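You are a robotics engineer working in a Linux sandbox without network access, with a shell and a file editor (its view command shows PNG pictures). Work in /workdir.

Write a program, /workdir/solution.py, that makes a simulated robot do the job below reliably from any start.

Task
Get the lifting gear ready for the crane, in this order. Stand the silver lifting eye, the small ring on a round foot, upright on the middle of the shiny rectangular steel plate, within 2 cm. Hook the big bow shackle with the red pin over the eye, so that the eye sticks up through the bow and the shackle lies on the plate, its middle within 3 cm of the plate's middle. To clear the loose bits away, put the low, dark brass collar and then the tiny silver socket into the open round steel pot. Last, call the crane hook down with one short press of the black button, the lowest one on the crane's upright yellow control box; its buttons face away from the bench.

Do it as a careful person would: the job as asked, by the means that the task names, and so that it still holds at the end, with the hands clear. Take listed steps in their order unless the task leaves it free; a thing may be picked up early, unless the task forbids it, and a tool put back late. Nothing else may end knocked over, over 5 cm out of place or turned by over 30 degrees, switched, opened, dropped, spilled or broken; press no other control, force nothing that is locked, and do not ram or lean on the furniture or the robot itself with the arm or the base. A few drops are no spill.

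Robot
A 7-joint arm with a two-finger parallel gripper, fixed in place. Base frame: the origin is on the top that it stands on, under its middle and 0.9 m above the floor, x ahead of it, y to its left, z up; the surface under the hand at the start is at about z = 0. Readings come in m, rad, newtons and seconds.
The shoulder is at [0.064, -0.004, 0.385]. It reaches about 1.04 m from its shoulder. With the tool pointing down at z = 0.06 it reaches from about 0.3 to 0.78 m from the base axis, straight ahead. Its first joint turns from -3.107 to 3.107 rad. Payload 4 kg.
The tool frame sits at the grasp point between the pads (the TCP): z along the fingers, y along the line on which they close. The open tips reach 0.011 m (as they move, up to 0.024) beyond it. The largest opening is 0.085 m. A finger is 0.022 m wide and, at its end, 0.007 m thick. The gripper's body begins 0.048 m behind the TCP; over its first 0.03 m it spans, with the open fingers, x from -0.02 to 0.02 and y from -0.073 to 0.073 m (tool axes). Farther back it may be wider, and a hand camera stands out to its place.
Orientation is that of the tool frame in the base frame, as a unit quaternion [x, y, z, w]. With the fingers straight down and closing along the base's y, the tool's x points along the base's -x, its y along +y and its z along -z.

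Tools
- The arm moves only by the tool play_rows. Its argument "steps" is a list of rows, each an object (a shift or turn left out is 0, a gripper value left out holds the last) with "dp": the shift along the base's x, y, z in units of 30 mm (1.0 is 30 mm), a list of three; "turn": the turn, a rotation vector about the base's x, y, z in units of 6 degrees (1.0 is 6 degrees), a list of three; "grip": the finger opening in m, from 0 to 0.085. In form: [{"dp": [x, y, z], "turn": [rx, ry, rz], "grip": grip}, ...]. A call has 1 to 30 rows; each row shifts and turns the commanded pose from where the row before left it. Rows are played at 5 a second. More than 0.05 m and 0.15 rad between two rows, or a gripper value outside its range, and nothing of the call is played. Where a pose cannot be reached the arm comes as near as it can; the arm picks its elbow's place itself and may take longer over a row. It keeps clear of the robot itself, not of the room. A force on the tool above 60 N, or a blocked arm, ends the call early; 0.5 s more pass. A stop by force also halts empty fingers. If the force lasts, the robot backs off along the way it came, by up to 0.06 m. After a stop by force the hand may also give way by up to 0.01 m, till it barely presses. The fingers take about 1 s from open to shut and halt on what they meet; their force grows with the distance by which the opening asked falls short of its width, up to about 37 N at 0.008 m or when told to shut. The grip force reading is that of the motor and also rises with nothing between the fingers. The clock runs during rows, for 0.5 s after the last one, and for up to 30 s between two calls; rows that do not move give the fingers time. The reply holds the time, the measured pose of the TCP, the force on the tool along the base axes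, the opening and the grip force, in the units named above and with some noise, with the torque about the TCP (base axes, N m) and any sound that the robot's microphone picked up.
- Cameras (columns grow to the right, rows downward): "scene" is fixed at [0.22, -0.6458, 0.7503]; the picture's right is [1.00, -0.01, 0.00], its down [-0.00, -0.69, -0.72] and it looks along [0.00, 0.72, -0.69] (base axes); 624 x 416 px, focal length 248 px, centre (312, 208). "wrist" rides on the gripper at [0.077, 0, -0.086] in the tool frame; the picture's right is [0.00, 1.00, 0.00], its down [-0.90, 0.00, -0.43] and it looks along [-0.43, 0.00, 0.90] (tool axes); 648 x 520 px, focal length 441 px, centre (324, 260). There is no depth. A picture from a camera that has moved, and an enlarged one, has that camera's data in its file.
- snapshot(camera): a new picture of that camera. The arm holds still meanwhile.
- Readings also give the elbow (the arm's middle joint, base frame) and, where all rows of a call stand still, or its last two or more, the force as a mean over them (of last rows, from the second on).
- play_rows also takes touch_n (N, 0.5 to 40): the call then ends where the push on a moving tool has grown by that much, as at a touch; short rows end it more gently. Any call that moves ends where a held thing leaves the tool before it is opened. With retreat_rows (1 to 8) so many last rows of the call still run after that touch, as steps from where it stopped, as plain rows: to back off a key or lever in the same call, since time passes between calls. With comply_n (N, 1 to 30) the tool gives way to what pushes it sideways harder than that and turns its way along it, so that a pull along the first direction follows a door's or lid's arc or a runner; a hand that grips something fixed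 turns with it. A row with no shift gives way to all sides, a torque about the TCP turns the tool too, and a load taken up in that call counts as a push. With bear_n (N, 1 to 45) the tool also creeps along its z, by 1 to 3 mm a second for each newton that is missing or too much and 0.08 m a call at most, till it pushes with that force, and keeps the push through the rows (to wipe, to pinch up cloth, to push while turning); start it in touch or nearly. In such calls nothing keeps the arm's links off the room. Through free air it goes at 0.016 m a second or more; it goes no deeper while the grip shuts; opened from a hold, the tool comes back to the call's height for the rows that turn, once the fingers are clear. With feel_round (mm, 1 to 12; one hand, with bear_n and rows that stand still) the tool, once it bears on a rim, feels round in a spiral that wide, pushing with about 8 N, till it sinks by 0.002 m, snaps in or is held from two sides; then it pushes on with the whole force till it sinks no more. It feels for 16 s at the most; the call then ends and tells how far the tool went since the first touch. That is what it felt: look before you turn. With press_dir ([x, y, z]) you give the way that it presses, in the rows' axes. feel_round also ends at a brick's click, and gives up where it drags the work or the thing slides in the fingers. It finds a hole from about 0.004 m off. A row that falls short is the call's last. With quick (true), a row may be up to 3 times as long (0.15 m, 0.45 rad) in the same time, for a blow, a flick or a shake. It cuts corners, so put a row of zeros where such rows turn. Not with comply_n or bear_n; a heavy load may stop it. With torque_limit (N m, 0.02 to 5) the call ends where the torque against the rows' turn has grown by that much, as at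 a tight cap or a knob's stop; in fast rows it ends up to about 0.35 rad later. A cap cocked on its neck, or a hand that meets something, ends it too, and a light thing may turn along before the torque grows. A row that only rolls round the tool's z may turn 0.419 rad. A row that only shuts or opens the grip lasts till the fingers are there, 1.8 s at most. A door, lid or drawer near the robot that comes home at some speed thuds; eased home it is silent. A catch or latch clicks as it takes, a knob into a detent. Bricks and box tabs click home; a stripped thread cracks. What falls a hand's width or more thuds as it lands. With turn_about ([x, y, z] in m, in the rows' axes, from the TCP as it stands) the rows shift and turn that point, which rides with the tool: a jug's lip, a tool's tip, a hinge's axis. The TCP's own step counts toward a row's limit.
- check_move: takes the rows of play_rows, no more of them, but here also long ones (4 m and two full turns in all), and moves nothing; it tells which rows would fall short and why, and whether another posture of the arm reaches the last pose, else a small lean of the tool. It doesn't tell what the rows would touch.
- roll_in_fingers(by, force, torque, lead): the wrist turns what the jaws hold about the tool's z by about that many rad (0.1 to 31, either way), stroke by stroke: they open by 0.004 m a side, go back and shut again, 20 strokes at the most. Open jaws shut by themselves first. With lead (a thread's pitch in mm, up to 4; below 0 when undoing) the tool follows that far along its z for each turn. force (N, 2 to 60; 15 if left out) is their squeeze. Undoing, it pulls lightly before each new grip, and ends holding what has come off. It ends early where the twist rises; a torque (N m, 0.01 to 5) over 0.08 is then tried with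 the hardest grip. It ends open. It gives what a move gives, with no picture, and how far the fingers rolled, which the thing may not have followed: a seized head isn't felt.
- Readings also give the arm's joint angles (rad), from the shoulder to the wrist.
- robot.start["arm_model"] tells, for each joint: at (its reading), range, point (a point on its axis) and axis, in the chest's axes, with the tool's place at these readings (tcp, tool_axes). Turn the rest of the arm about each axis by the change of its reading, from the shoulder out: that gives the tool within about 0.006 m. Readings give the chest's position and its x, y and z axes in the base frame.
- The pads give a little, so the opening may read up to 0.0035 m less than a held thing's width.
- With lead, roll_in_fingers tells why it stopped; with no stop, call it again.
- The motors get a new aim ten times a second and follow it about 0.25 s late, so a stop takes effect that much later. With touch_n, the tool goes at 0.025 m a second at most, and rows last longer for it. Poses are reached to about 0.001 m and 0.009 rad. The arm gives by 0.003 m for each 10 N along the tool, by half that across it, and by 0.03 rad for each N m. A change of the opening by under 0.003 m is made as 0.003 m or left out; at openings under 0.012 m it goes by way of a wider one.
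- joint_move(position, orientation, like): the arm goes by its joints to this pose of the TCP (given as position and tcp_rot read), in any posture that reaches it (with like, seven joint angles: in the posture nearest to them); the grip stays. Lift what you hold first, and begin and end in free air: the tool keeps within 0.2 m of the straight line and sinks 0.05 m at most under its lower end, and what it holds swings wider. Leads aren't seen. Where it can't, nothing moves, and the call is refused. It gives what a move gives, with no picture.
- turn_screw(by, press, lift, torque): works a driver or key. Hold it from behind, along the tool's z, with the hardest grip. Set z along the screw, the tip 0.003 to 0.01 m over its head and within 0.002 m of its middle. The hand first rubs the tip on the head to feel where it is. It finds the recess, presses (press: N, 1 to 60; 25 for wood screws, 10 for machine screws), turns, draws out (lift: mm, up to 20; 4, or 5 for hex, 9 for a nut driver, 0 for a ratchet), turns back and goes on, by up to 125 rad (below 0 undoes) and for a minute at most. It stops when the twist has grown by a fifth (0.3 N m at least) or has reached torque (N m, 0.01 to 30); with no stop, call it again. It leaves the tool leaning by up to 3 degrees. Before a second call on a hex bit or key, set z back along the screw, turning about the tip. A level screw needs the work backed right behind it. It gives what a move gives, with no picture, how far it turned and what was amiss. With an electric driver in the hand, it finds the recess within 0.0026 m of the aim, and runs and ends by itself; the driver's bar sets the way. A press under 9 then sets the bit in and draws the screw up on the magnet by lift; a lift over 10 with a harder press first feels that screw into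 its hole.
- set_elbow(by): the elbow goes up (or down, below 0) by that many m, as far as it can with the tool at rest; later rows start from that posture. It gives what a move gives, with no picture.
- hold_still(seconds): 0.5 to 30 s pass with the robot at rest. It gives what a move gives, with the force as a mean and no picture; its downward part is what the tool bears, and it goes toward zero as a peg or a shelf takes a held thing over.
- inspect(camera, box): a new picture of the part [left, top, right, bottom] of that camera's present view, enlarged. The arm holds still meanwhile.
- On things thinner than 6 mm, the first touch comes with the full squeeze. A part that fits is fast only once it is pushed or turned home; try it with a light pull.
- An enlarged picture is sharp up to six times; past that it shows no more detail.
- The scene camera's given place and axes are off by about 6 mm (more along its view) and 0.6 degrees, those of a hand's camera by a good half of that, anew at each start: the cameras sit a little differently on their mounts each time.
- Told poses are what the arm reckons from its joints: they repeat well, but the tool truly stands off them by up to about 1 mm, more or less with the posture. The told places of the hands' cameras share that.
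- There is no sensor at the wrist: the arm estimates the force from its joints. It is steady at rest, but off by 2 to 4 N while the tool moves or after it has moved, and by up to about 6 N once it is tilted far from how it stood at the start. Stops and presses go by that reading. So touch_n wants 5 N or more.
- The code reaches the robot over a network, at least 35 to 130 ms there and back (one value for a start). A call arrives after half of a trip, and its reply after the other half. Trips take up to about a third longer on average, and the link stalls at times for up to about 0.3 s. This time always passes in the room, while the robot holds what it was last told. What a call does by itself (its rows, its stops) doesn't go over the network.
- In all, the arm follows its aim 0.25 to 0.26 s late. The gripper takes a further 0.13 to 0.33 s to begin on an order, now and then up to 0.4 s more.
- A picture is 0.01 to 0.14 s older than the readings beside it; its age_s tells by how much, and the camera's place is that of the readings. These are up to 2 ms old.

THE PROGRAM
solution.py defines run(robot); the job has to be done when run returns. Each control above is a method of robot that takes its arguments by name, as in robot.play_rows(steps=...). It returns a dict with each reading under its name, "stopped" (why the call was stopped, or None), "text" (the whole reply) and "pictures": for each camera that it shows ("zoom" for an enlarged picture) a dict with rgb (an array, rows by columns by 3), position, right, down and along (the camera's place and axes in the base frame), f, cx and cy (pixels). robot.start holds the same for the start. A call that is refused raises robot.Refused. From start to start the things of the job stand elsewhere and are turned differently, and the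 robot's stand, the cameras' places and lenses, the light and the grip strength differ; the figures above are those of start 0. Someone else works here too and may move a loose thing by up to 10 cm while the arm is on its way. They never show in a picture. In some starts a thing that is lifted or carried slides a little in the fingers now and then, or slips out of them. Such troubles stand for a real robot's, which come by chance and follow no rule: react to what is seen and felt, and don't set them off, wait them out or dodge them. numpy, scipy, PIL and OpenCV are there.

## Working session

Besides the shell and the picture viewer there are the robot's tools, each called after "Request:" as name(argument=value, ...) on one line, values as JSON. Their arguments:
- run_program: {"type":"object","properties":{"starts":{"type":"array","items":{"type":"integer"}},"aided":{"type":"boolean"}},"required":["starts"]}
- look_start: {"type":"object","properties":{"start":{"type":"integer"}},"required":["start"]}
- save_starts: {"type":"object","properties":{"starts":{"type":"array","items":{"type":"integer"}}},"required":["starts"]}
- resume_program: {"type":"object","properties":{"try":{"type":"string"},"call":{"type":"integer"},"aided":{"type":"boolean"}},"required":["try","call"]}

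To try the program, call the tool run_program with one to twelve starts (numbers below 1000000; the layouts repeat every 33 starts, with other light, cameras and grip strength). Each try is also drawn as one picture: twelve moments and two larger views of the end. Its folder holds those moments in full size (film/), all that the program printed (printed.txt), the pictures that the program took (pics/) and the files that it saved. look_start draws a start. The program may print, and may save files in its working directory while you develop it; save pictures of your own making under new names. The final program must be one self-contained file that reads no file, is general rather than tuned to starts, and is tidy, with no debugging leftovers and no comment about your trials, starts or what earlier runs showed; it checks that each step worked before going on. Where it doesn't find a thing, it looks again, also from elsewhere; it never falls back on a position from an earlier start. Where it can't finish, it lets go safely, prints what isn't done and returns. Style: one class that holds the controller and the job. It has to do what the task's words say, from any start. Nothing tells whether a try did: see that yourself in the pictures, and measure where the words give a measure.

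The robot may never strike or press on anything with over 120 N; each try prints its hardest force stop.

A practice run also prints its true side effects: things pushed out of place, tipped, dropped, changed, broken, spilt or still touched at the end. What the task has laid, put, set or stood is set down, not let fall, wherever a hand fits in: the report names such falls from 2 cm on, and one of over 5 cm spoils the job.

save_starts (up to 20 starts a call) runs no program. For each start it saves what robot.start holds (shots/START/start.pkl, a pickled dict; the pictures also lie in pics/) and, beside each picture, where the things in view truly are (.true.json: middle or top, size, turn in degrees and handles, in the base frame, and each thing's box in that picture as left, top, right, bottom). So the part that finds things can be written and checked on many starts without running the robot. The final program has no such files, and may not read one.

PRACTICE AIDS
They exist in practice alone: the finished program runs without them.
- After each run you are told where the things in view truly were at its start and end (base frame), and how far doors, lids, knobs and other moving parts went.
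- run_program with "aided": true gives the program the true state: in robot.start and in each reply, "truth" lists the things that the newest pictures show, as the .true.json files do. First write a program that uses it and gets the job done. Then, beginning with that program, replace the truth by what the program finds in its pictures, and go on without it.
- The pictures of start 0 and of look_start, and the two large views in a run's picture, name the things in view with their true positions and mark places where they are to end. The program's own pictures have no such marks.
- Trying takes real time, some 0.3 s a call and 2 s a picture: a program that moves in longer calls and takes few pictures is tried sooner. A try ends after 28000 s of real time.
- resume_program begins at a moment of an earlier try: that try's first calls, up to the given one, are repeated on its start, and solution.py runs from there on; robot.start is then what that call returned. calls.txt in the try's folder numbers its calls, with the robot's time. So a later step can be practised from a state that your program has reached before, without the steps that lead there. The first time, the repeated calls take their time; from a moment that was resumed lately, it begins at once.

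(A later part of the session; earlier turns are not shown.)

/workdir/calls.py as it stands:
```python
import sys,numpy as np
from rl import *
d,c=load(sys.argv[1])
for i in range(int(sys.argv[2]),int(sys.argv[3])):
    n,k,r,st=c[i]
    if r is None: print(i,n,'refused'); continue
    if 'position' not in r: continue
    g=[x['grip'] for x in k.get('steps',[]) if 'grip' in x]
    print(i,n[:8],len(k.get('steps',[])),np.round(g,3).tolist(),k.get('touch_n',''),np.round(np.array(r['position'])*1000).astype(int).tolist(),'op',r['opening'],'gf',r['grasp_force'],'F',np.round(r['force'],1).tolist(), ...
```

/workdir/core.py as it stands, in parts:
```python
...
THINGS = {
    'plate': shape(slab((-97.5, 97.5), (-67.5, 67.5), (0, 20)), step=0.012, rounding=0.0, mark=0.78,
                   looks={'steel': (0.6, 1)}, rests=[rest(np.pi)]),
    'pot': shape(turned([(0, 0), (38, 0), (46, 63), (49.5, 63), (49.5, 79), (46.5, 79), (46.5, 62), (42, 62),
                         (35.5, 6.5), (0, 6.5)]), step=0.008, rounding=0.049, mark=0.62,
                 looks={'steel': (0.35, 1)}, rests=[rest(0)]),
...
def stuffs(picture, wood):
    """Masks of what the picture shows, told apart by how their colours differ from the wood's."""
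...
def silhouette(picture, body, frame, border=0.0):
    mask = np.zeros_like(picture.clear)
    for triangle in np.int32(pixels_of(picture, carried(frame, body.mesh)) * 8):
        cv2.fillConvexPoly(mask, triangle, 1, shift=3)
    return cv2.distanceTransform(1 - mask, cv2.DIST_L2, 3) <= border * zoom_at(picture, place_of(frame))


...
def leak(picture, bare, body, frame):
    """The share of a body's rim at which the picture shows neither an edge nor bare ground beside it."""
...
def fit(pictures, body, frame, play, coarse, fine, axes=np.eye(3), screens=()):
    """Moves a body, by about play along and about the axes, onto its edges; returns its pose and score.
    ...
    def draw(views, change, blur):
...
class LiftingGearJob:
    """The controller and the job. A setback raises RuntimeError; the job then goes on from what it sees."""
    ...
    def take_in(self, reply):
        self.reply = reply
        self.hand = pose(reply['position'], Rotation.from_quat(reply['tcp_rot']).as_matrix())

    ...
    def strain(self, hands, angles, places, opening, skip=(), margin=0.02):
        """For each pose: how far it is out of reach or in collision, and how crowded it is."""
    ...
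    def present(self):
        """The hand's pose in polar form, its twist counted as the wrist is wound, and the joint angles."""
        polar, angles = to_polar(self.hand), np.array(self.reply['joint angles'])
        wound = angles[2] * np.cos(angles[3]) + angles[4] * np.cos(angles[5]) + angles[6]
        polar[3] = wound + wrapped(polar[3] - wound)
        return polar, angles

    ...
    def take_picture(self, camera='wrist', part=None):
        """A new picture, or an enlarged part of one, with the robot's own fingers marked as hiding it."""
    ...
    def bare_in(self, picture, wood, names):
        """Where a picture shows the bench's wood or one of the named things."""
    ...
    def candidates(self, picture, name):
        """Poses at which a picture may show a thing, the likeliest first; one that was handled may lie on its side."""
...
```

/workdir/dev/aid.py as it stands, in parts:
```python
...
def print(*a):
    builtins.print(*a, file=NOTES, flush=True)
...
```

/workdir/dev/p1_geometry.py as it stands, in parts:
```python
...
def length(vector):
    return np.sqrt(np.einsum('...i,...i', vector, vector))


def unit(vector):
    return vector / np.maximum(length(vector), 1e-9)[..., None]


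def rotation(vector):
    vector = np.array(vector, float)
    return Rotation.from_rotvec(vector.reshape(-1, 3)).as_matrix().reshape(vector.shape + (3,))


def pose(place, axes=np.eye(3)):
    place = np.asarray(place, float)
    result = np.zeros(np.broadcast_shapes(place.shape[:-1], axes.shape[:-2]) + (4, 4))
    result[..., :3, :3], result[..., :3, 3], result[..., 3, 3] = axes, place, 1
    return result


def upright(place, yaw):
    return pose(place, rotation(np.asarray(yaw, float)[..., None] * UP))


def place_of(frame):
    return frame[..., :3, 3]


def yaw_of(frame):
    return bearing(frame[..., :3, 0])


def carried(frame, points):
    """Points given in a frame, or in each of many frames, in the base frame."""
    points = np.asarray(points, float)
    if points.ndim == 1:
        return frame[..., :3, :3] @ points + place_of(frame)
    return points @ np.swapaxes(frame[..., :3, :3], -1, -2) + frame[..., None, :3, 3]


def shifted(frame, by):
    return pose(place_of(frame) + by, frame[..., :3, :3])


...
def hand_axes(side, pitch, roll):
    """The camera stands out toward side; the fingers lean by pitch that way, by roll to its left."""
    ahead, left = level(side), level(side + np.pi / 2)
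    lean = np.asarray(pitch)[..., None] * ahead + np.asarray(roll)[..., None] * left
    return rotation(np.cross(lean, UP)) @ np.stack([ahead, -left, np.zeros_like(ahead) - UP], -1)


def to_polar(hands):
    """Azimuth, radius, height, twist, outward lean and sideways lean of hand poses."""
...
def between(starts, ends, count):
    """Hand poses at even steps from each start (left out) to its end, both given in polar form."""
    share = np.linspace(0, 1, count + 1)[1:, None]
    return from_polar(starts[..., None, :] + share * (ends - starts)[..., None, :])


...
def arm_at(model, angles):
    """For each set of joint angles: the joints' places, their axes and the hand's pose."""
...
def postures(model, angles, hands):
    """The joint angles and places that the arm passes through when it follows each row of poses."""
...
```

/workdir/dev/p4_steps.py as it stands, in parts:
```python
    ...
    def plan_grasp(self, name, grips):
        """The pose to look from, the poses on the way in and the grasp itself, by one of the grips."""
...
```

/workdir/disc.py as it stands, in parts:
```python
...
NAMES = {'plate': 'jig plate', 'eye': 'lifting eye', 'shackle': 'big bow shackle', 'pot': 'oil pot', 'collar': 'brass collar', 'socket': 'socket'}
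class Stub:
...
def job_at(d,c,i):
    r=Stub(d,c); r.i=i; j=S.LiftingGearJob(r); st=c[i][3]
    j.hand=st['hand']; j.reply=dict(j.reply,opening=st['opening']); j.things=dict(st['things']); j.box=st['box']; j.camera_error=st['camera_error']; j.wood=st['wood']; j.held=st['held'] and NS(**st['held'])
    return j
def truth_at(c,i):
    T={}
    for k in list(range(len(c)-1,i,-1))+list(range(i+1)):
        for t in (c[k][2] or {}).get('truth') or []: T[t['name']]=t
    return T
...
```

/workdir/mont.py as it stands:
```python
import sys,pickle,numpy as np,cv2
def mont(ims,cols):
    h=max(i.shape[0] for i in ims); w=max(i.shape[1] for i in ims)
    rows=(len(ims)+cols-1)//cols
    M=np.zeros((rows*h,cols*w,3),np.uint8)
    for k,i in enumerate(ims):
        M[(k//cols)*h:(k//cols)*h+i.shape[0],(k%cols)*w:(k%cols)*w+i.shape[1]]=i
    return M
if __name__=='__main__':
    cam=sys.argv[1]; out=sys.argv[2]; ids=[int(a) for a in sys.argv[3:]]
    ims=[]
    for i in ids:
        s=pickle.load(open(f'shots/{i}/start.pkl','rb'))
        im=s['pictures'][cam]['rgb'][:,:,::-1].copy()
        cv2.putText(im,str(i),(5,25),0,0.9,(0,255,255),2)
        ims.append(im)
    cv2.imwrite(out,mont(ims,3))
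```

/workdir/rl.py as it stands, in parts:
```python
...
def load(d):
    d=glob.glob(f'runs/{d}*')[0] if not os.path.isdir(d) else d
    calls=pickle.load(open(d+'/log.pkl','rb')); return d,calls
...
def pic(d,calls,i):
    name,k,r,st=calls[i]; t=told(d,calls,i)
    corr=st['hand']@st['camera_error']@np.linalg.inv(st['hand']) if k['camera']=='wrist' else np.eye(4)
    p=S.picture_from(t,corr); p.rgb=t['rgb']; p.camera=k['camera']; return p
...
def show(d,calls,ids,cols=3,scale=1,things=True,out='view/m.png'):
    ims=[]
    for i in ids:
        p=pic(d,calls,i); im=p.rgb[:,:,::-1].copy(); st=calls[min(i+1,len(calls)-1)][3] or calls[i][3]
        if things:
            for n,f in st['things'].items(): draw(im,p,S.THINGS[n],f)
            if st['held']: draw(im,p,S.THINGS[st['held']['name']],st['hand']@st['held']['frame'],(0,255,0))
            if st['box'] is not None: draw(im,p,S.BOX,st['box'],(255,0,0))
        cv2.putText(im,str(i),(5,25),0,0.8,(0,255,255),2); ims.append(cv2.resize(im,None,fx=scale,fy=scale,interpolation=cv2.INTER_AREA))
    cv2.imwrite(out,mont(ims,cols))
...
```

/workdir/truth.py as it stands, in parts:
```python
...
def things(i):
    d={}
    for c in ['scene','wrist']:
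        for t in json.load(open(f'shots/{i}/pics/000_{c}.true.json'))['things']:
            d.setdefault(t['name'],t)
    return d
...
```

View /workdir/runs/017_start14/film.png

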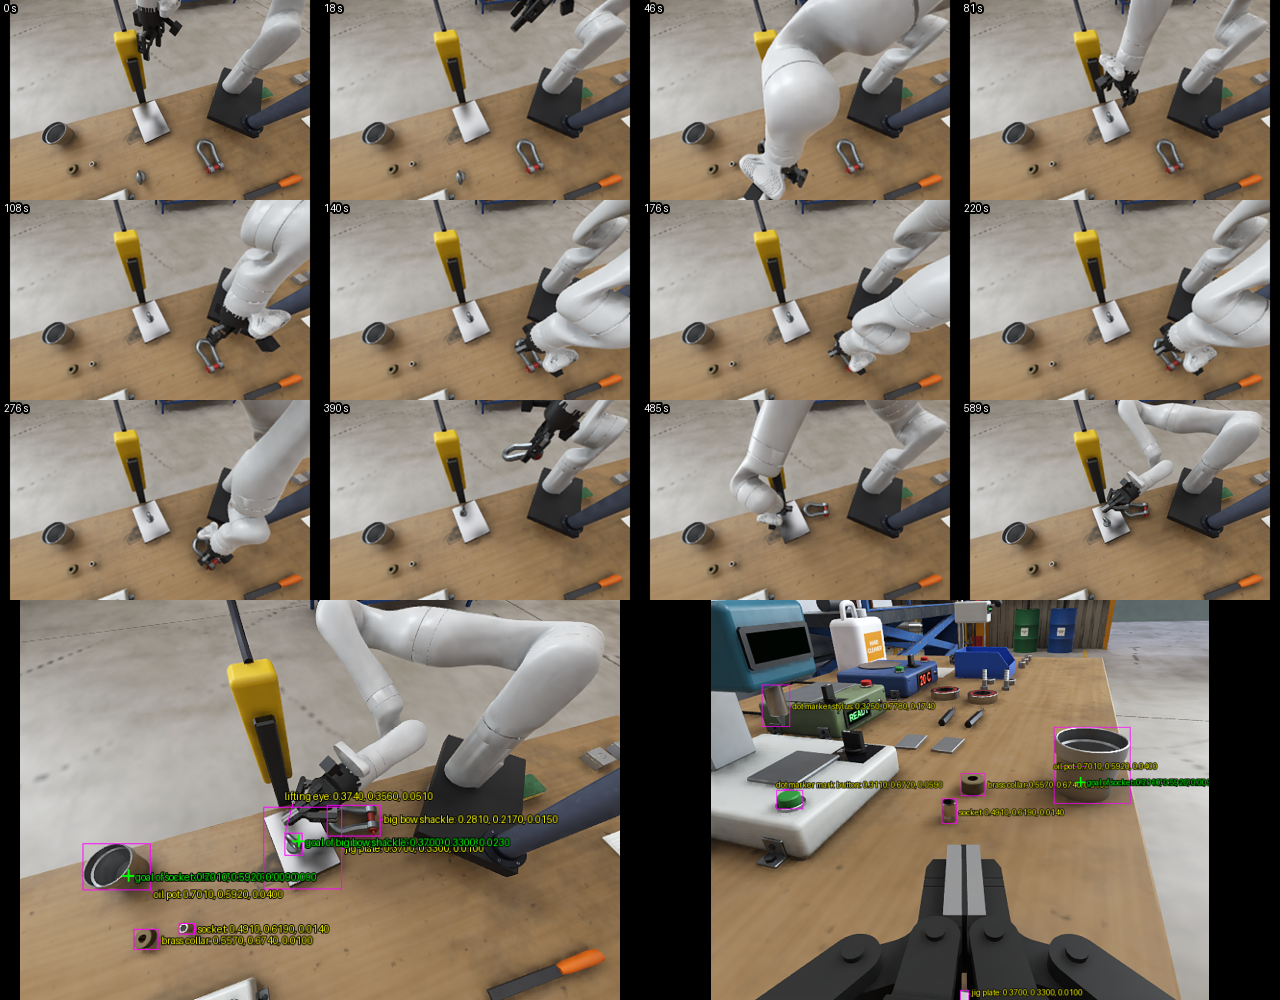

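```bash
cd /workdir && awk '$1>=255' runs/017_start4/notes.txt | grep -v "look_at\|recover" | sed 's/ c[0-9]* / /' | cut -c1-130 | grep -v "confirm.*True.*err \[-\?[0-2], -\?[0-2], -\?[0-2]\]" | head -110
```

```text
255 t346   confirm collar False 0.25/0.37/0.20   err [2, 4, 8] yaw 0 tilt 90/0
255 t346 seek ['collar']
261 t352   confirm collar False 0.82/0.82 LOOKS  err [0, 2, 0] yaw 0 tilt 0/0
261 t352 seek ['collar']
267 t359   confirm collar False 0.80/0.80 LOOKS  err [1, 2, 0] yaw 0 tilt 0/0
267 t359 SETBACK the collar could not be made out
268 t361 put_in_pot collar
271 t363 seek ['collar']
277 t369   confirm collar False 0.82/0.82 LOOKS  err [0, 2, 0] yaw 0 tilt 0/0
277 t369 seek ['collar']
283 t375   confirm collar False 0.82/0.82 LOOKS  err [0, 2, 0] yaw 0 tilt 0/0
283 t375 seek ['collar']
289 t381   confirm collar False 0.82/0.82 LOOKS  err [1, 2, 0] yaw 0 tilt 0/0
289 t381 seek ['collar']
295 t389   confirm collar False 0.82/0.82 LOOKS  err [0, 2, 0] yaw 0 tilt 0/0
296 t389   confirm collar False 0.36/0.34/0.35   err [0, -1, 8] yaw 0 tilt 90/0
296 t389 SETBACK the collar could not be made out
297 t391 put_in_pot collar
300 t393 seek ['collar']
306 t400   confirm collar False 0.82/0.82 LOOKS  err [1, 2, 0] yaw 0 tilt 0/0
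306 t400 seek ['collar']
312 t406   confirm collar False 0.82/0.82 LOOKS  err [1, 1, 0] yaw 0 tilt 0/0
313 t406   confirm collar False 0.17/0.32/0.29   err [4, 2, 8] yaw 0 tilt 90/0
313 t406 seek ['collar']
319 t413   confirm collar False 0.80/0.80 LOOKS  err [1, 1, 0] yaw 0 tilt 0/0
319 t413 seek ['collar']
325 t420   confirm collar False 0.83/0.83 LOOKS  err [1, 1, 0] yaw 0 tilt 0/0
326 t420   confirm collar False 0.22/0.30/0.28   err [1, 1, 8] yaw 0 tilt 90/0
326 t420 SETBACK the collar could not be made out
327 t423 put_in_pot collar
330 t424 seek ['collar']
336 t431   confirm collar False 0.80/0.80 LOOKS  err [1, 2, 0] yaw 0 tilt 0/0
336 t431 seek ['collar']
342 t438   confirm collar False 0.81/0.81 LOOKS  err [1, 2, 0] yaw 0 tilt 0/0
342 t438 seek ['collar']
348 t444   confirm collar False 0.82/0.82 LOOKS  err [1, 2, 0] yaw 0 tilt 0/0
348 t444 seek ['collar']
354 t450   confirm collar False 0.82/0.82 LOOKS  err [1, 2, 0] yaw 0 tilt 0/0
354 t450 SETBACK the collar could not be made out
355 t453 put_in_pot collar
358 t454 seek ['collar']
364 t461   confirm collar False 0.81/0.81 LOOKS  err [1, 2, 0] yaw 0 tilt 0/0
364 t461 seek ['collar']
370 t468   confirm collar False 0.82/0.82 LOOKS  err [1, 2, 0] yaw 0 tilt 0/0
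370 t468 seek ['collar']
376 t474   confirm collar False 0.82/0.82 LOOKS  err [0, 2, 0] yaw 0 tilt 0/0
377 t474   confirm collar False 0.45/0.34/0.20   err [0, -1, 8] yaw 0 tilt 90/0
377 t474 seek ['collar']
383 t482   confirm collar False 0.82/0.82 LOOKS  err [1, 2, 0] yaw 0 tilt 0/0
383 t482 SETBACK the collar could not be made out
384 t484 put_in_pot collar
387 t486 seek ['collar']
393 t492   confirm collar False 0.80/0.80 LOOKS  err [1, 2, 0] yaw 0 tilt 0/0
393 t492 seek ['collar']
399 t500   confirm collar False 0.81/0.81 LOOKS  err [0, 2, 0] yaw 0 tilt 0/0
399 t500 seek ['collar']
405 t507 grasp collar
406 t508   plan plan_grasp [0.95, 0.44, -0.01, 0.87]
409 t510   confirm collar False 0.73/0.74 LOOKS  err [1, 2, 0] yaw 0 tilt 0/0
410 t510   confirm collar False 0.33/0.39/0.32   err [8, -6, 8] yaw 0 tilt 90/0
414 t514   plan plan_grasp [0.95, 0.44, 0.0, 0.2]
417 t516   confirm collar False 0.78/0.78 LOOKS  err [0, 2, 0] yaw 0 tilt 0/0
418 t516   confirm collar False 0.38/0.38/0.31   err [0, -1, 8] yaw 0 tilt 90/0
422 t519   plan plan_grasp [0.95, 0.44, -0.01, 0.22]
425 t521   confirm collar False 0.78/0.78 LOOKS  err [0, 1, 0] yaw 0 tilt 0/0
426 t521   confirm collar False 0.36/0.38/0.34   err [0, -1, 8] yaw 0 tilt 90/0
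430 t524   plan plan_grasp [-2.19, -0.44, 0.0, 0.03]
440 t539 stopped stopped in row 9: the held thing left the tool; th [-1.2, -0.1, -0.6]
440 t541 SETBACK the collar slipped out of the fingers
442 t543 put_in_pot collar
445 t549 seek ['collar']
451 t555 grasp collar
452 t557   plan plan_grasp [0.52, 0.27, 0.0, 0.53]
462 t566 stopped stopped in row 6: the held thing left the tool; th [-0.8, -1.1, -1.4]
462 t568 SETBACK the collar slipped out of the fingers
464 t571 put_in_pot collar
467 t572 seek ['collar']
473 t579 grasp collar
474 t581   plan plan_grasp [0.56, 0.26, 0.0, 0.28]
484 t593   load collar  [-3, 0, 33] err [1, 1, 0] yaw 0 tilt 0/0 op 0.0344
484 t593 bring pot
484 t593   plan plan_release [-2.61, -0.62, -0.07, 0.0, 0.01, 0.06]
486 t603   load collar  [-3, 0, 33] err [-3, -1, -3] yaw 0 tilt 50/49 op 0.0316
489 t608 let_go
490 t608 MOVED brass collar [793, 538, 62] [810, 544, 16] -89.0 0
490 t608 MOVED oil pot [785, 526, 40] [796, 534, 40] -108.0 0
496 t619 put_in_pot socket
502 t625 grasp socket
503 t626   plan plan_grasp [0.41, 0.01, 0.0, 0.78]
513 t640   load socket  [-1, -1, 41] err [0, 1, 0] yaw 0 tilt 0/1 op 0.0168
513 t640 bring pot
513 t640   plan plan_release [3.84, -0.6, -0.07, -0.01, -0.0, 0.06]
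515 t649   load socket  [-1, -1, 41] err [1, -1, 0] yaw 0 tilt 35/36 op 0.0168
518 t655 let_go
519 t655 MOVED socket [786, 531, 60] [780, 519, 14] -107.0 90
525 t666   confirm socket False 0.07/0.24/0.42   err [12, 17, 7] yaw 0 tilt 0/90
526 t666   confirm socket False 0.34/0.38/0.39   err [-3, 27, 2] yaw 0 tilt 90/90
527 t666 call_hook
535 t678   box wrist True 0.81 [710, 81, 0] 44.5 err [1, -2, 0]
536 t680   plan plan_press [-0.6, -0.49, 1.08]
539 t686 heard click
540 t690 END [np.True_, np.True_, np.True_, np.True_, True]
```

```bash
cd /workdir && export OMP_NUM_THREADS=1; grep -n "pot" runs/017_start4/notes.txt | grep "confirm\|MOVED" | sed 's/ c[0-9]* / /' | cut -c1-100 | tail -12; python calls.py 017_start4 484 497; python calls.py 017_start4 513 522; python - <<'E'
import pickle,numpy as np
c=pickle.load(open('runs/017_start4/log.pkl','rb'))
last=None
for i,x in enumerate(c):
    for t in (x[2] or {}).get('truth') or []:
        if t['name']=='oil pot' and t['centre']!=last: last=t['centre']; print(i,last,end='; ')
E
python rl.py 017_start4 261 487 488 517
```

```text
205:300 t393   confirm pot True 0.91/0.91   err [1, 1, 0] yaw 0 tilt 0/0
225:330 t424   confirm pot True 0.91/0.91   err [1, 2, 0] yaw 0 tilt 0/0
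243:358 t454   confirm pot True 0.91/0.91   err [0, 1, 0] yaw 0 tilt 0/0
262:387 t486   confirm pot True 0.91/0.91   err [1, 1, 0] yaw 0 tilt 0/0
297:445 t549   confirm pot True 0.91/0.92   err [1, 2, 0] yaw 0 tilt 0/0
311:467 t572   confirm pot True 0.90/0.90   err [1, 2, 0] yaw 0 tilt 0/0
324:487 t603   confirm pot True 0.83/0.83   err [1, 0, 0] yaw 0 tilt 0/0
327:490 t608 MOVED oil pot [785, 526, 40] [796, 534, 40] -108.0 0
329:495 t619   confirm pot True 0.49/0.86   err [1, 1, 0] yaw 0 tilt 0/0
333:499 t622   confirm pot True 0.90/0.91   err [1, 1, 0] yaw 0 tilt 0/0
344:516 t649   confirm pot True 0.83/0.83   err [1, 0, 0] yaw 0 tilt 0/0
348:524 t666   confirm pot True 0.90/0.91   err [1, 2, 0] yaw 0 tilt 0/0
484 play_row 9 []  [722, 419, 127] op 0.0344 gf 37.7 F [0.8, 0.4, -1.2]  
485 play_row 30 []  [747, 492, 176] op 0.0316 gf 37.8 F [-1.3, -0.5, -0.8]  
486 play_row 7 []  [751, 508, 187] op 0.0316 gf 38.6 F [-1.1, 0.1, -0.8]  
488 play_row 6 []  [751, 507, 125] op 0.0316 gf 37.8 F [-0.5, 0.1, -1.5]  
489 play_row 12 [] 6 [779, 528, 78] op 0.0316 gf 37.4 F [-1.8, -1.2, -1.4]  
490 play_row 1 [0.038]  [779, 527, 79] op 0.0376 gf 0.0 F [-0.5, -2.2, 0.7]  
491 play_row 7 []  [750, 506, 184] op 0.0376 gf 0.0 F [-1.2, 0.3, -0.5]  
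492 play_row 1 [0.085]  [750, 506, 185] op 0.0852 gf 0.0 F [-0.7, 0.3, 0.4]  
493 play_row 25 []  [743, 487, 197] op 0.0852 gf 0.2 F [-0.9, 0.3, -0.5]  
513 play_row 9 []  [612, 284, 136] op 0.0168 gf 38.2 F [-0.1, 0.3, 0.4]  
514 play_row 30 []  [736, 466, 185] op 0.0168 gf 37.7 F [-1.0, -0.1, 0.6]  
515 play_row 5 []  [751, 496, 192] op 0.0168 gf 38.1 F [-1.2, 0.5, -1.4]  
517 play_row 6 []  [751, 495, 131] op 0.0168 gf 37.8 F [-1.4, 0.2, -0.9]  
518 play_row 13 [] 6 [775, 520, 82] op 0.0168 gf 37.9 F [-0.9, 0.1, 1.0]  
519 play_row 1 [0.023]  [775, 520, 82] op 0.0228 gf 0.1 F [-1.1, 0.5, 1.0]  
520 play_row 7 []  [751, 495, 191] op 0.0228 gf 0.1 F [-1.5, 0.6, -0.3]  
521 play_row 1 [0.085]  [751, 495, 192] op 0.0852 gf 0.1 F [-1.8, 0.8, -0.2]  
0 [0.76, 0.496, 0.04]; 199 [0.764, 0.5, 0.04]; 200 [0.782, 0.523, 0.04]; 201 [0.785, 0.526, 0.04]; 490 [0.796, 0.534, 0.04]; 491 [0.792, 0.535, 0.04]; 519 [0.791, 0.534, 0.04]; Traceback (most recent call last):
  File "/workdir/rl.py", line 32, in <module>
    show(d,c,ids,cols=min(len(ids),3) if len(ids)!=4 else 2,scale=1 if len(ids)<=4 else 0.7,things='raw' not in sys.argv)
    ~~~~^^^^^^^^^^^^^^^^^^^^^^^^^^^^^^^^^^^^^^^^^^^^^^^^^^^^^^^^^^^^^^^^^^^^^^^^^^^^^^^^^^^^^^^^^^^^^^^^^^^^^^^^^^^^^^^^^
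  File "/workdir/rl.py", line 22, in show
    p=pic(d,calls,i); im=p.rgb[:,:,::-1].copy(); st=calls[min(i+1,len(calls)-1)][3] or calls[i][3]
  File "/workdir/rl.py", line 13, in pic
    name,k,r,st=calls[i]; t=told(d,calls,i)
                            ~~~~^^^^^^^^^^^
  File "/workdir/rl.py", line 9, in told
    name,k,r,st=calls[i]; cam=cam or list(r['pictures'])[0]
                                     ~~~~~~~~~~~~~~~~~~~^^^
IndexError: list index out of range
```

```bash
cd /workdir && export OMP_NUM_THREADS=1; python calls.py 017_start4 194 204; awk '$1>=192 && $1<=215' runs/017_start4/notes.txt | cut -c1-110; python rl.py 017_start4 261 487 200 516
```

```text
194 play_row 1 [0.0]  [602, 545, 33] op 0.0348 gf 38.0 F [-0.7, -0.3, -0.2]  
195 play_row 9 []  [603, 538, 128] op 0.0348 gf 37.9 F [-0.6, -0.2, -0.2]  
196 play_row 13 []  [712, 438, 151] op 0.0348 gf 37.5 F [-1.6, -0.3, -2.2]  
199 play_row 6 []  [712, 437, 90] op 0.0348 gf 37.6 F [-0.9, 0.3, -0.6]  
200 play_row 12 [] 6 [734, 466, 43] op 0.0348 gf 37.7 F [-2.0, -0.9, -0.6]  
201 play_row 1 [0.041]  [735, 466, 44] op 0.0412 gf 0.1 F [-1.0, -0.1, -0.1]  
202 play_row 7 []  [712, 437, 150] op 0.0412 gf 0.1 F [-1.1, -0.1, -0.5]  
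203 play_row 1 [0.085]  [712, 437, 150] op 0.0852 gf 0.1 F [-1.1, 0.0, -0.5]  
192 t279 c37   confirm collar True 0.82/0.82   err [0, 1, 0] yaw 0 tilt 0/0
195 t286 c38   load collar  [-3, 1, 34] err [1, 1, -1] yaw 0 tilt 0/0 op 0.0348
195 t286 c38 bring pot
195 t286 c38   plan plan_release [-3.96, 0.11, -0.66, -0.02, -0.02, 0.03]
196 t290 c38   load collar  [-3, 1, 34] err [1, 1, 0] yaw 0 tilt 38/38 op 0.0348
198 t290 c38   confirm pot True 0.78/0.79   err [0, 0, 0] yaw 0 tilt 0/0
200 t292 c39 MOVED oil pot [764, 500, 40] [782, 523, 40] -108.0 0
200 t295 c39 let_go
201 t295 c39 MOVED brass collar [744, 476, 25] [751, 478, 10] 111.0 0
203 t300 c39 look_at pot collar
206 t304 c39   confirm pot False 0.13/0.20   err [-22, -27, 0] yaw 0 tilt 0/0
207 t304 c39   confirm pot True 0.87/0.87  leak 0.00 err [0, 1, 0] yaw 0 tilt 0/0
208 t304 c39   confirm collar False 0.75/0.75 LOOKS  err [0, 2, 7] yaw 0 tilt 0/0
209 t304 c39   confirm collar False 0.33/0.32/0.27   err [0, -1, 8] yaw 0 tilt 90/0
212 t306 c40   confirm pot True 0.90/0.90   err [1, 1, 0] yaw 0 tilt 0/0
213 t306 c40   confirm collar False 0.61/0.61/0.76 LOOKS  err [1, 3, 7] yaw 0 tilt 0/0
214 t306 c40   confirm collar False 0.34/0.41/0.30   err [-11, 5, 8] yaw 0 tilt 90/0
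214 t306 c40 put_in_pot collar
214 t306 c40 look_at potTraceback (most recent call last):
  File "/workdir/rl.py", line 32, in <module>
    show(d,c,ids,cols=min(len(ids),3) if len(ids)!=4 else 2,scale=1 if len(ids)<=4 else 0.7,things='raw' not in sys.argv)
    ~~~~^^^^^^^^^^^^^^^^^^^^^^^^^^^^^^^^^^^^^^^^^^^^^^^^^^^^^^^^^^^^^^^^^^^^^^^^^^^^^^^^^^^^^^^^^^^^^^^^^^^^^^^^^^^^^^^^^
  File "/workdir/rl.py", line 22, in show
    p=pic(d,calls,i); im=p.rgb[:,:,::-1].copy(); st=calls[min(i+1,len(calls)-1)][3] or calls[i][3]
  File "/workdir/rl.py", line 13, in pic
    name,k,r,st=calls[i]; t=told(d,calls,i)
                            ~~~~^^^^^^^^^^^
  File "/workdir/rl.py", line 9, in told
    name,k,r,st=calls[i]; cam=cam or list(r['pictures'])[0]
                                     ~~~~~~~~~~~~~~~~~~~^^^
IndexError: list index out of range
```

View /workdir/view/m.png

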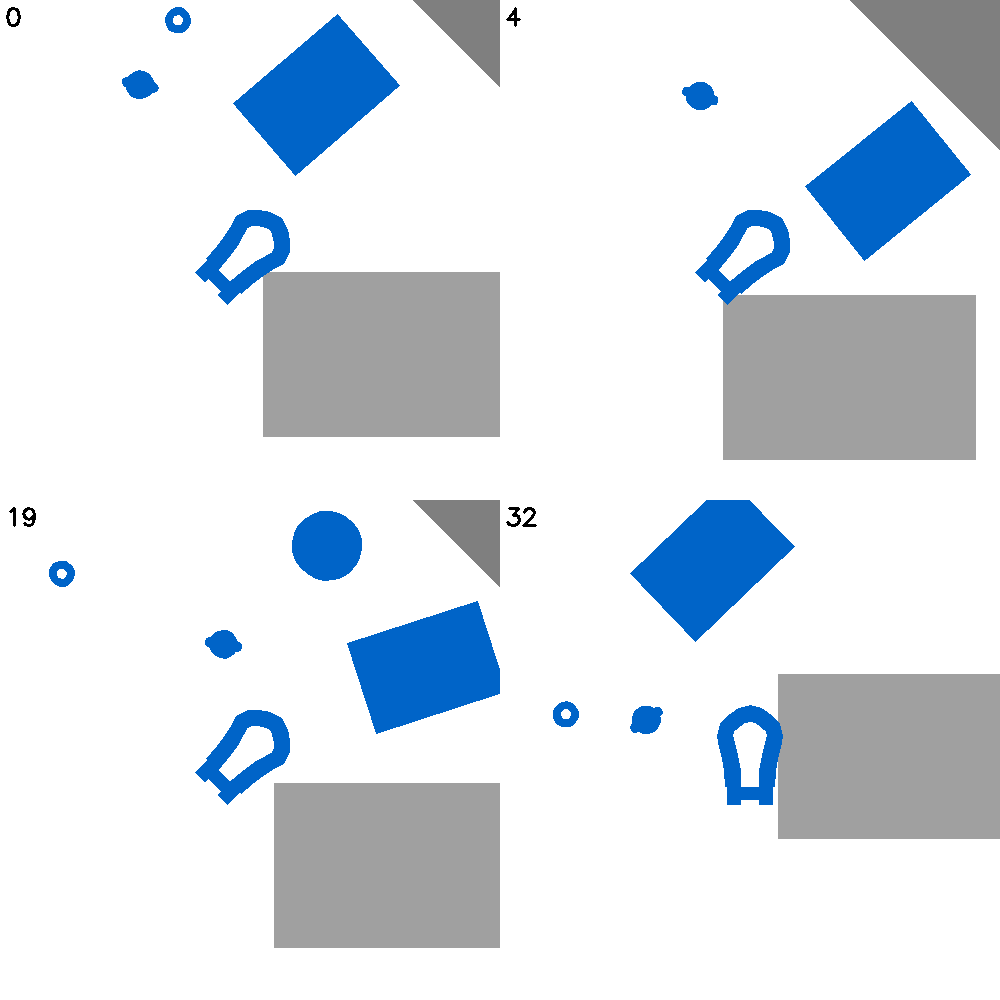

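```bash
cd /workdir && export OMP_NUM_THREADS=1; cat > /tmp/col.py <<'E'
import sys; sys.path.insert(0,'/workdir')
from rl import *
import re
from disc import truth_at,NAMES
ims=[]
for d in sorted(glob.glob('runs/01[67]*')):
    d,c=load(d); out={}
    for l in open(d+'/notes.txt'):
        m=re.match(r' *(\d+) .*confirm (\w+) (\w+) (\S+).*err \[(.*?)\]',l)
        if not m or max(abs(int(x)) for x in m.group(5).split(',')[:2])>2 or 'tilt 0/' not in l and 'tilt 1/' not in l: continue
        i,n=int(m.group(1)),m.group(2)
        if n not in ('collar','socket','eye','pot') or c[i][0]!='inspect' or len(out.get(n,[]))>5: continue
        t=truth_at(c,i)[NAMES[n]]; b=S.THINGS[n]
        f=S.upright(np.array(t['centre'])-[0,0,b.size[2]/2]+np.array([int(x) for x in m.group(5).split(',')])*[.001,.001,0],np.radians(t['yaw']))
        p=pic(d,c,i); wood=c[i][3]['wood']; ins=S.silhouette(p,b,f); ms=S.stuffs(p,wood)
        out.setdefault(n,[]).append(ms['steel'][ins].mean())
        if n=='collar' and len(out[n])==2:
            out['c']=np.median(p.colours[ins]-wood,0); im=p.rgb[:,:,::-1].copy(); cv2.putText(im,d[5:],(5,45),0,1.5,(0,255,255),3); ims.append(cv2.resize(im,None,fx=.33,fy=.33,interpolation=cv2.INTER_AREA))
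        if n=='socket' and len(out[n])==2: out['s']=np.median(p.colours[ins]-wood,0)
    print(d[5:],np.round(wood,2),*['%s %.2f-%.2f'%(n[:3],min(out[n]),max(out[n])) for n in ('collar','socket','eye','pot') if n in out],np.round(out.get('c',0),2),np.round(out.get('s',0),2))
cv2.imwrite('view/m.png',mont(ims,5))
E
python /tmp/col.py
```

```text
016_start1 [0.54 0.06 4.87] col 0.00-0.01 soc 0.58-0.96 eye 0.80-1.00 pot 0.75-0.97 [-0.11  0.03 -0.08] [-0.42 -0.04 -0.09]
016_start10 [0.49 0.04 4.92] col 0.00-0.01 soc 0.55-0.96 eye 0.78-1.00 pot 0.56-0.95 [-0.13  0.03 -0.22] [-0.45 -0.04 -0.28]
016_start2 [0.43 0.05 4.87] col 0.00-0.03 soc 0.46-0.95 eye 0.82-0.90 pot 0.76-0.98 [-0.11  0.04 -0.02] [-0.44 -0.05 -0.02]
016_start3 [0.67 0.02 5.  ] col 0.00-0.02 soc 0.55-0.94 eye 0.83-1.00 pot 0.62-0.98 [-0.12  0.03 -0.17] [-0.44 -0.04  0.01]
016_start5 [0.49 0.04 4.93] col 0.00-0.00 soc 0.61-0.61 eye 0.80-1.00 pot 0.88-0.88 0 0
016_start7 [0.52 0.04 4.77] col 0.00-0.03 soc 0.46-0.99 eye 0.68-1.00 pot 0.87-0.99 [-0.12  0.03  0.08] [-0.46 -0.05  0.26]
017_start0 [0.48 0.04 4.9 ] col 0.00-0.00 soc 0.57-0.98 eye 0.86-1.00 pot 0.85-0.99 [-0.12  0.03 -0.08] [-0.43 -0.03 -0.01]
017_start14 [0.45 0.05 4.87] col 0.00-0.00 soc 0.59-0.59 eye 0.73-1.00 pot 0.97-0.97 0 0
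017_start19 [0.54 0.05 4.8 ] col 0.00-0.00 soc 0.55-0.97 eye 0.82-1.00 pot 0.85-0.99 [-0.11  0.03 -0.05] [-0.45 -0.05  0.18]
017_start20 [0.58 0.03 4.83] col 0.00-0.02 soc 0.56-0.95 eye 0.77-1.00 pot 0.74-0.99 [-0.14  0.03 -0.06] [-0.46 -0.05  0.04]
017_start27 [0.48 0.05 4.88] col 0.00-0.00 soc 0.67-0.97 eye 0.78-1.00 pot 0.86-0.99 [-0.12  0.03  0.  ] [-0.43 -0.05  0.06]
017_start32 [0.49 0.05 5.05] col 0.00-0.00 soc 0.50-0.50 eye 0.84-1.00 pot 0.86-0.86 0 0
017_start4 [0.47 0.04 4.85] col 0.00-0.23 soc 0.45-0.97 eye 0.79-1.00 pot 0.62-0.99 [-0.11  0.03 -0.05] [-0.43 -0.04  0.09]
017_start5 [0.49 0.04 4.94] col 0.00-0.03 soc 0.58-0.94 eye 0.80-1.00 pot 0.77-0.99 [-0.12  0.03 -0.17] [-0.45 -0.05  0.04]
```

View /workdir/view/m.png

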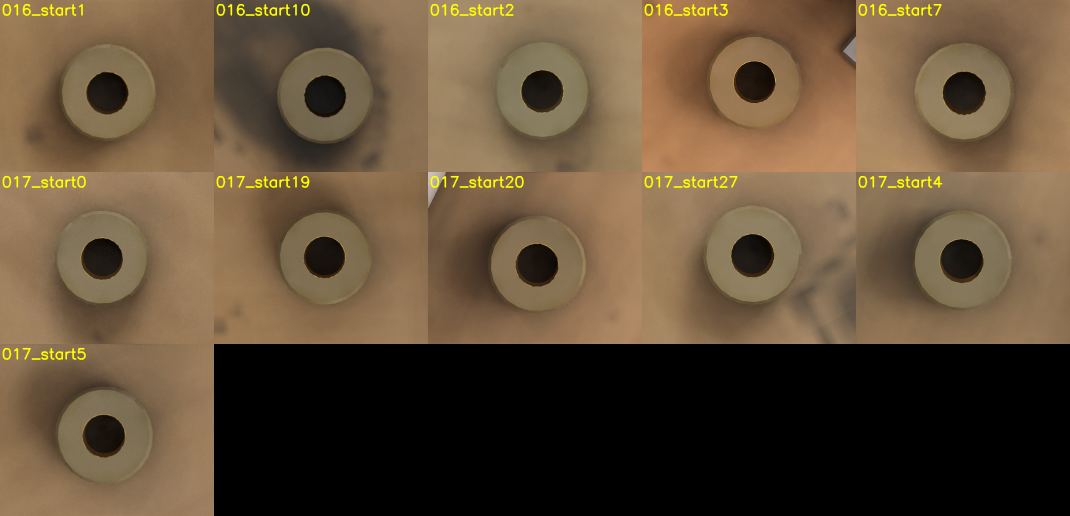

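```bash
cd /workdir && export OMP_NUM_THREADS=1; sed -i "s/    for i in ids:/    for i in ids:\n        while not (calls[i][2] and calls[i][2]['pictures']): i-=1/" rl.py; python rl.py 017_start4 523 524 525 261 raw; python - <<'E'
import cv2
im=cv2.imread('view/m.png'); cv2.imwrite('view/m.png',cv2.resize(im,None,fx=.75,fy=.75,interpolation=cv2.INTER_AREA))
E
```

```text
(no output)
```

View /workdir/view/m.png

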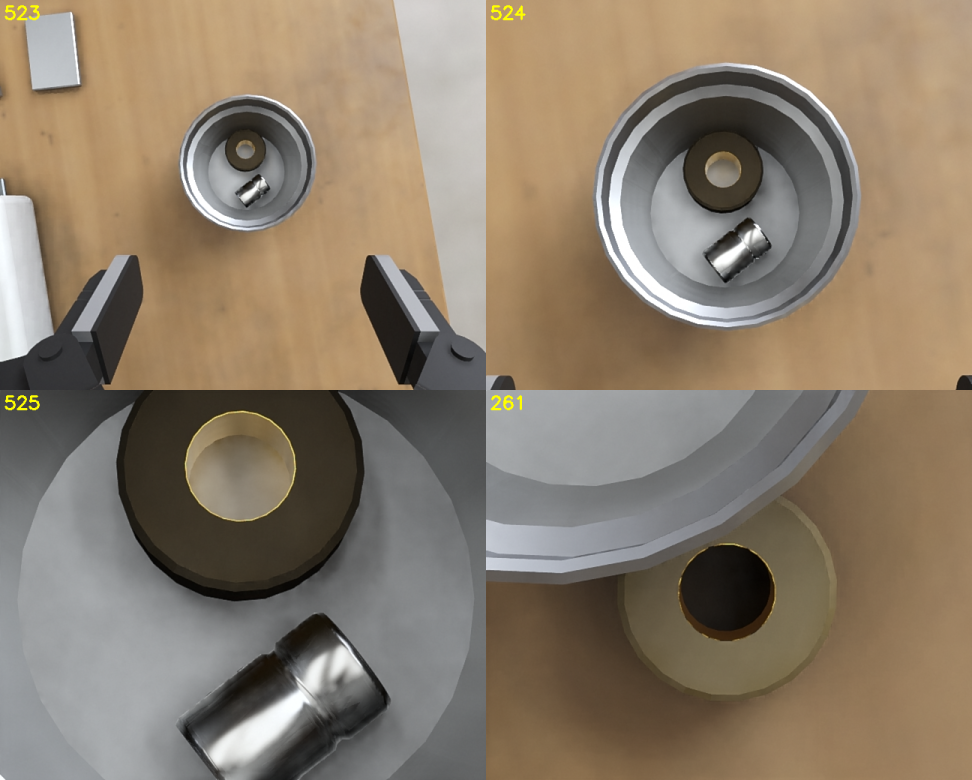

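```bash
cd /workdir && export OMP_NUM_THREADS=1; cat > /tmp/sk.py <<'E'
import sys; sys.path.insert(0,'/workdir')
from disc import *
d,c=load('017_start4'); T=truth_at(c,526); print(T['socket'])
j=job_at(d,c,523); p=j.take_picture(); j.upset={'socket'}; j.things['pot']=c[526][3]['things']['pot']
b=S.THINGS['socket']; ctr=np.array(T['socket']['centre']); ims=[]
for i in (523,524,525):
    q=pic(d,c,i); best=None
    for yaw in np.arange(0,6.28,0.4):
        f=S.upright([ctr[0],ctr[1],0.0065],yaw)@b.rests[1].frame
        r=S.fit([q],b,f,(0.003,0.003,0,0,0,0.3),0.00075,0.00025 if i>523 else 0.001)
        if best is None or r[1]>best[1]: best=r
    print(i,best[1],S.carried(best[0],b.middle).round(4),S.leak(q,j.bare_in(q,j.wood,['pot']),b,best[0]))
    im=q.rgb[:,:,::-1].copy(); draw(im,q,b,best[0]); ims.append(im)
_scan=S.scan
def scan(*a):
    r=_scan(*a); print([(S.carried(f,b.middle)-ctr).round(3).tolist() for f in r]); return r
S.scan=scan
print([(S.carried(f,b.middle)-ctr).round(3).tolist() for f in j.candidates(p,'socket')])
cv2.imwrite('view/m.png',mont(ims[1:],2))
E
python /tmp/sk.py
```

```text
{'name': 'socket', 'centre': [0.78, 0.519, 0.014], 'size': [0.019, 0.018, 0.028], 'yaw': -107.0, 'tilt': 90, 'foot_top_z': [0.001, 0.028]}
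523 0.5039665989588216 [0.7804 0.5209 0.0155] 0.0
524 0.7646422236404287 [0.7804 0.5213 0.0155] 0.0
525 0.805292360085978 [0.7804 0.5213 0.0155] 0.0
[[-0.008, 0.023, 0.007], [-0.005, 0.006, 0.007], [0.005, -0.004, 0.007], [0.017, -0.027, 0.0]]
[[-0.008, 0.031, 0.002], [-0.005, -0.007, 0.002], [-0.0, 0.003, 0.002], [-0.033, -0.022, -0.005]]
[[-0.005, 0.029, 0.002], [-0.003, -0.01, 0.002], [0.0, 0.002, 0.002]]
```

View /workdir/view/m.png

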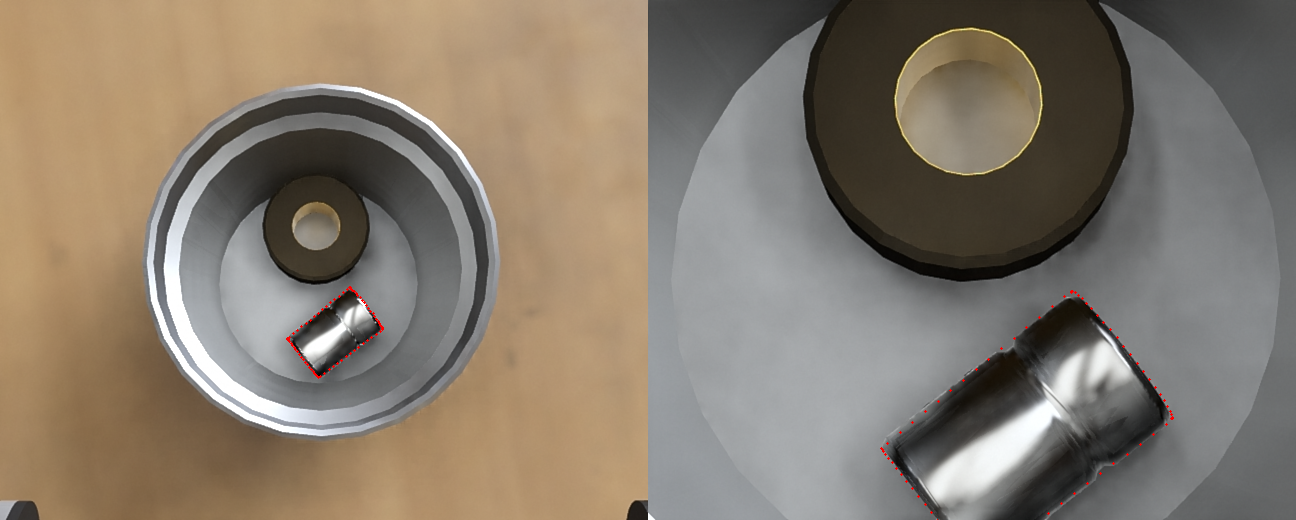

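```bash
cd /workdir && export OMP_NUM_THREADS=1; cat > /tmp/pg.py <<'E'
import sys; sys.path.insert(0,'/workdir')
from disc import *
d,c=load('017_start14')
for i in (56,69,207):
    j=job_at(d,c,i); k=i
    while 'position' not in c[k][2]: k-=1
    j.take_in(c[k][2]); j.things=dict(c[i+1][3]['things'])
    f=j.things['shackle']; print(i,S.place_of(f).round(3),np.degrees(S.yaw_of(f)).round(),np.round(j.reply['joint angles'],2),j.reply['elbow'])
    m=j.plan_grasp('shackle',S.THINGS['shackle'].rests[0].grips); print('plan',m and m.parameters.round(2))
    hs=np.array([S.shifted(f@S.pose([-0.026,0,0.02],S.hand_axes(0,0,0)),r*S.UP) for r in (0.095,0.05,0)])
    st,an=j.present(); way=np.concatenate([S.between(st,S.to_polar(hs[0]),10),hs])
    a,p=S.postures(j.arm,an[None],way[None]); print(j.strain(hs,a[0,10:],p[0,10:],S.OPEN,['shackle']),a[0,-1].round(2),p[0,-1,[1,3,5]].round(3).tolist())
print(j.arm.limits)
E
python /tmp/pg.py; sed -n 1,12p <(python - <<'E'
import pickle
c=pickle.load(open('/workdir/runs/017_start14/log.pkl','rb'))
for i in (60,63,213,214,231): 
    r=c[i][2]; print(i,r.get('position'),r.get('joint angles'),r.get('elbow'))
E
)
```

```text
56 [0.06  0.347 0.   ] -45.0 [ 0.9   0.4  -0.37  2.28 -0.44  0.44  1.73] [0.1651, 0.1221, 0.7739]
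plan None
(array([0.07942106, 0.05857267, 0.04389176]), array([23.72715535, 14.65843303,  9.57647425])) [ 1.99  0.98  0.52  2.15 -1.36  0.43 -1.14] [[0.065, 0.002, 0.385], [-0.076, 0.323, 0.618], [0.042, 0.362, 0.33]]
69 [0.063 0.346 0.   ] -43.0 [ 0.98  0.36 -0.33  2.31 -0.42  0.4   1.6 ] [0.1449, 0.1169, 0.78]
plan None
(array([0.07837266, 0.05749066, 0.04230863]), array([23.21922264, 14.24709932,  9.09282678])) [ 1.98  0.97  0.51  2.16 -1.37  0.42 -1.09] [[0.065, 0.002, 0.385], [-0.073, 0.324, 0.619], [0.044, 0.36, 0.33]]
207 [0.08  0.341 0.   ] -28.0 [ 0.85  0.41 -0.39  2.23 -0.3   0.52  1.73] [0.1739, 0.1199, 0.7709]
plan [ 0.02 -0.15  0.05  0.1 ]
(array([0.05934367, 0.03863509, 0.01732065]), array([14.95510949,  8.01883377,  3.11887002])) [ 1.83  0.93  0.34  2.19 -1.31  0.28 -0.81] [[0.065, 0.002, 0.385], [-0.021, 0.329, 0.635], [0.057, 0.35, 0.331]]
[[-3.05433 -2.19911 -3.05433  0.03491 -3.05433 -2.04204 -3.05433]
 [ 3.05433  2.19911  3.05433  2.53073  3.05433  2.04204  3.05433]]
60 [0.1008, 0.3578, 0.1214] [1.557, 0.63, 0.141, 2.154, -0.232, 0.37, 1.131] [0.0689, 0.2489, 0.724]
63 [0.1, 0.3575, 0.026] [1.457, 0.894, 0.016, 2.15, -0.251, 0.098, 1.15] [0.102, 0.3249, 0.6479]
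213 None None None
214 [0.0561, 0.3551, 0.0204] [1.119, 1.009, -0.485, 2.253, -1.065, -0.321, -0.773] [0.22, 0.3159, 0.6119]
231 [0.0611, 0.3547, 0.0188] [1.203, 0.967, -0.342, 2.21, -1.246, -0.161, -0.583] [0.19, 0.32, 0.626]
```

```bash
cd /workdir && export OMP_NUM_THREADS=1; cat > /tmp/el.py <<'E'
import sys; sys.path.insert(0,'/workdir')
from disc import *
from scipy.spatial.transform import Rotation as R
import pickle
data=[]
for d in sorted(glob.glob('runs/01[67]*')):
    d,c=load(d); j=S.LiftingGearJob(Stub(d,c)); prev=c[0][2]
    for i,(n,k,r,st) in enumerate(c[1:],1):
        if not r or 'position' not in r: continue
        if n=='play_rows' and len(k['steps'])>3 and not r.get('stopped') and 'retreat_rows' not in k:
            h=S.pose(prev['position'],R.from_quat(prev['tcp_rot']).as_matrix()); H=[]
            for x in k['steps']:
                h=S.pose(S.place_of(h)+np.array(x['dp'])*0.03,S.rotation(np.array(x['turn'])*np.radians(6))@h[:3,:3]); H.append(h)
            data.append((d[5:],i,j.arm,np.array(prev['joint angles']),np.array(H),np.array(r['joint angles']),np.array(r['elbow'])))
        prev=r
pickle.dump(data,open('/tmp/el.pkl','wb'))
E=[]
for d,i,arm,a0,H,a1,el in data:
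    a,p=S.postures(arm,a0[None],np.concatenate([H,H[-1:]])[None]); real=S.arm_at(arm,a1[None])[0][0]
    e=p[0,-1,3]-real[3]; E.append(S.length(e))
    w=real[5]-S.SHOULDER; nrm=S.unit(np.cross(S.UP,w)); 
    if S.length(e)>0.08: print(d,i,len(H),'side real %.2f pred %.2f'%((real[3]-S.SHOULDER)@nrm,(p[0,-1,3]-S.SHOULDER)@nrm),a0.round(1),a1.round(1),a[0,-1].round(1))
print(len(E),np.percentile(E,[50,75,90,95,99]).round(3))
E
python /tmp/el.py | tail -40
```

```text
017_start14 178 28 side real 0.04 pred -0.23 [ 0.8  0.4 -0.4  2.2 -0.3  0.5  1.7] [ 1.7  0.6  0.2  2.3 -1.2  0.3 -0.8] [ 0.7  0.8 -1.1  2.3 -2.3 -0.6  0.3]
017_start19 186 5 side real 0.04 pred 0.13 [ 1.2  0.8  0.2  2.4 -1.3  0.2 -0.2] [ 1.2  0.9  0.2  2.3 -1.9  0.3  0.4] [ 1.4  1.   0.5  2.4 -1.7  0.6  0.2]
1107 [0.002 0.003 0.005 0.006 0.02 ]
```

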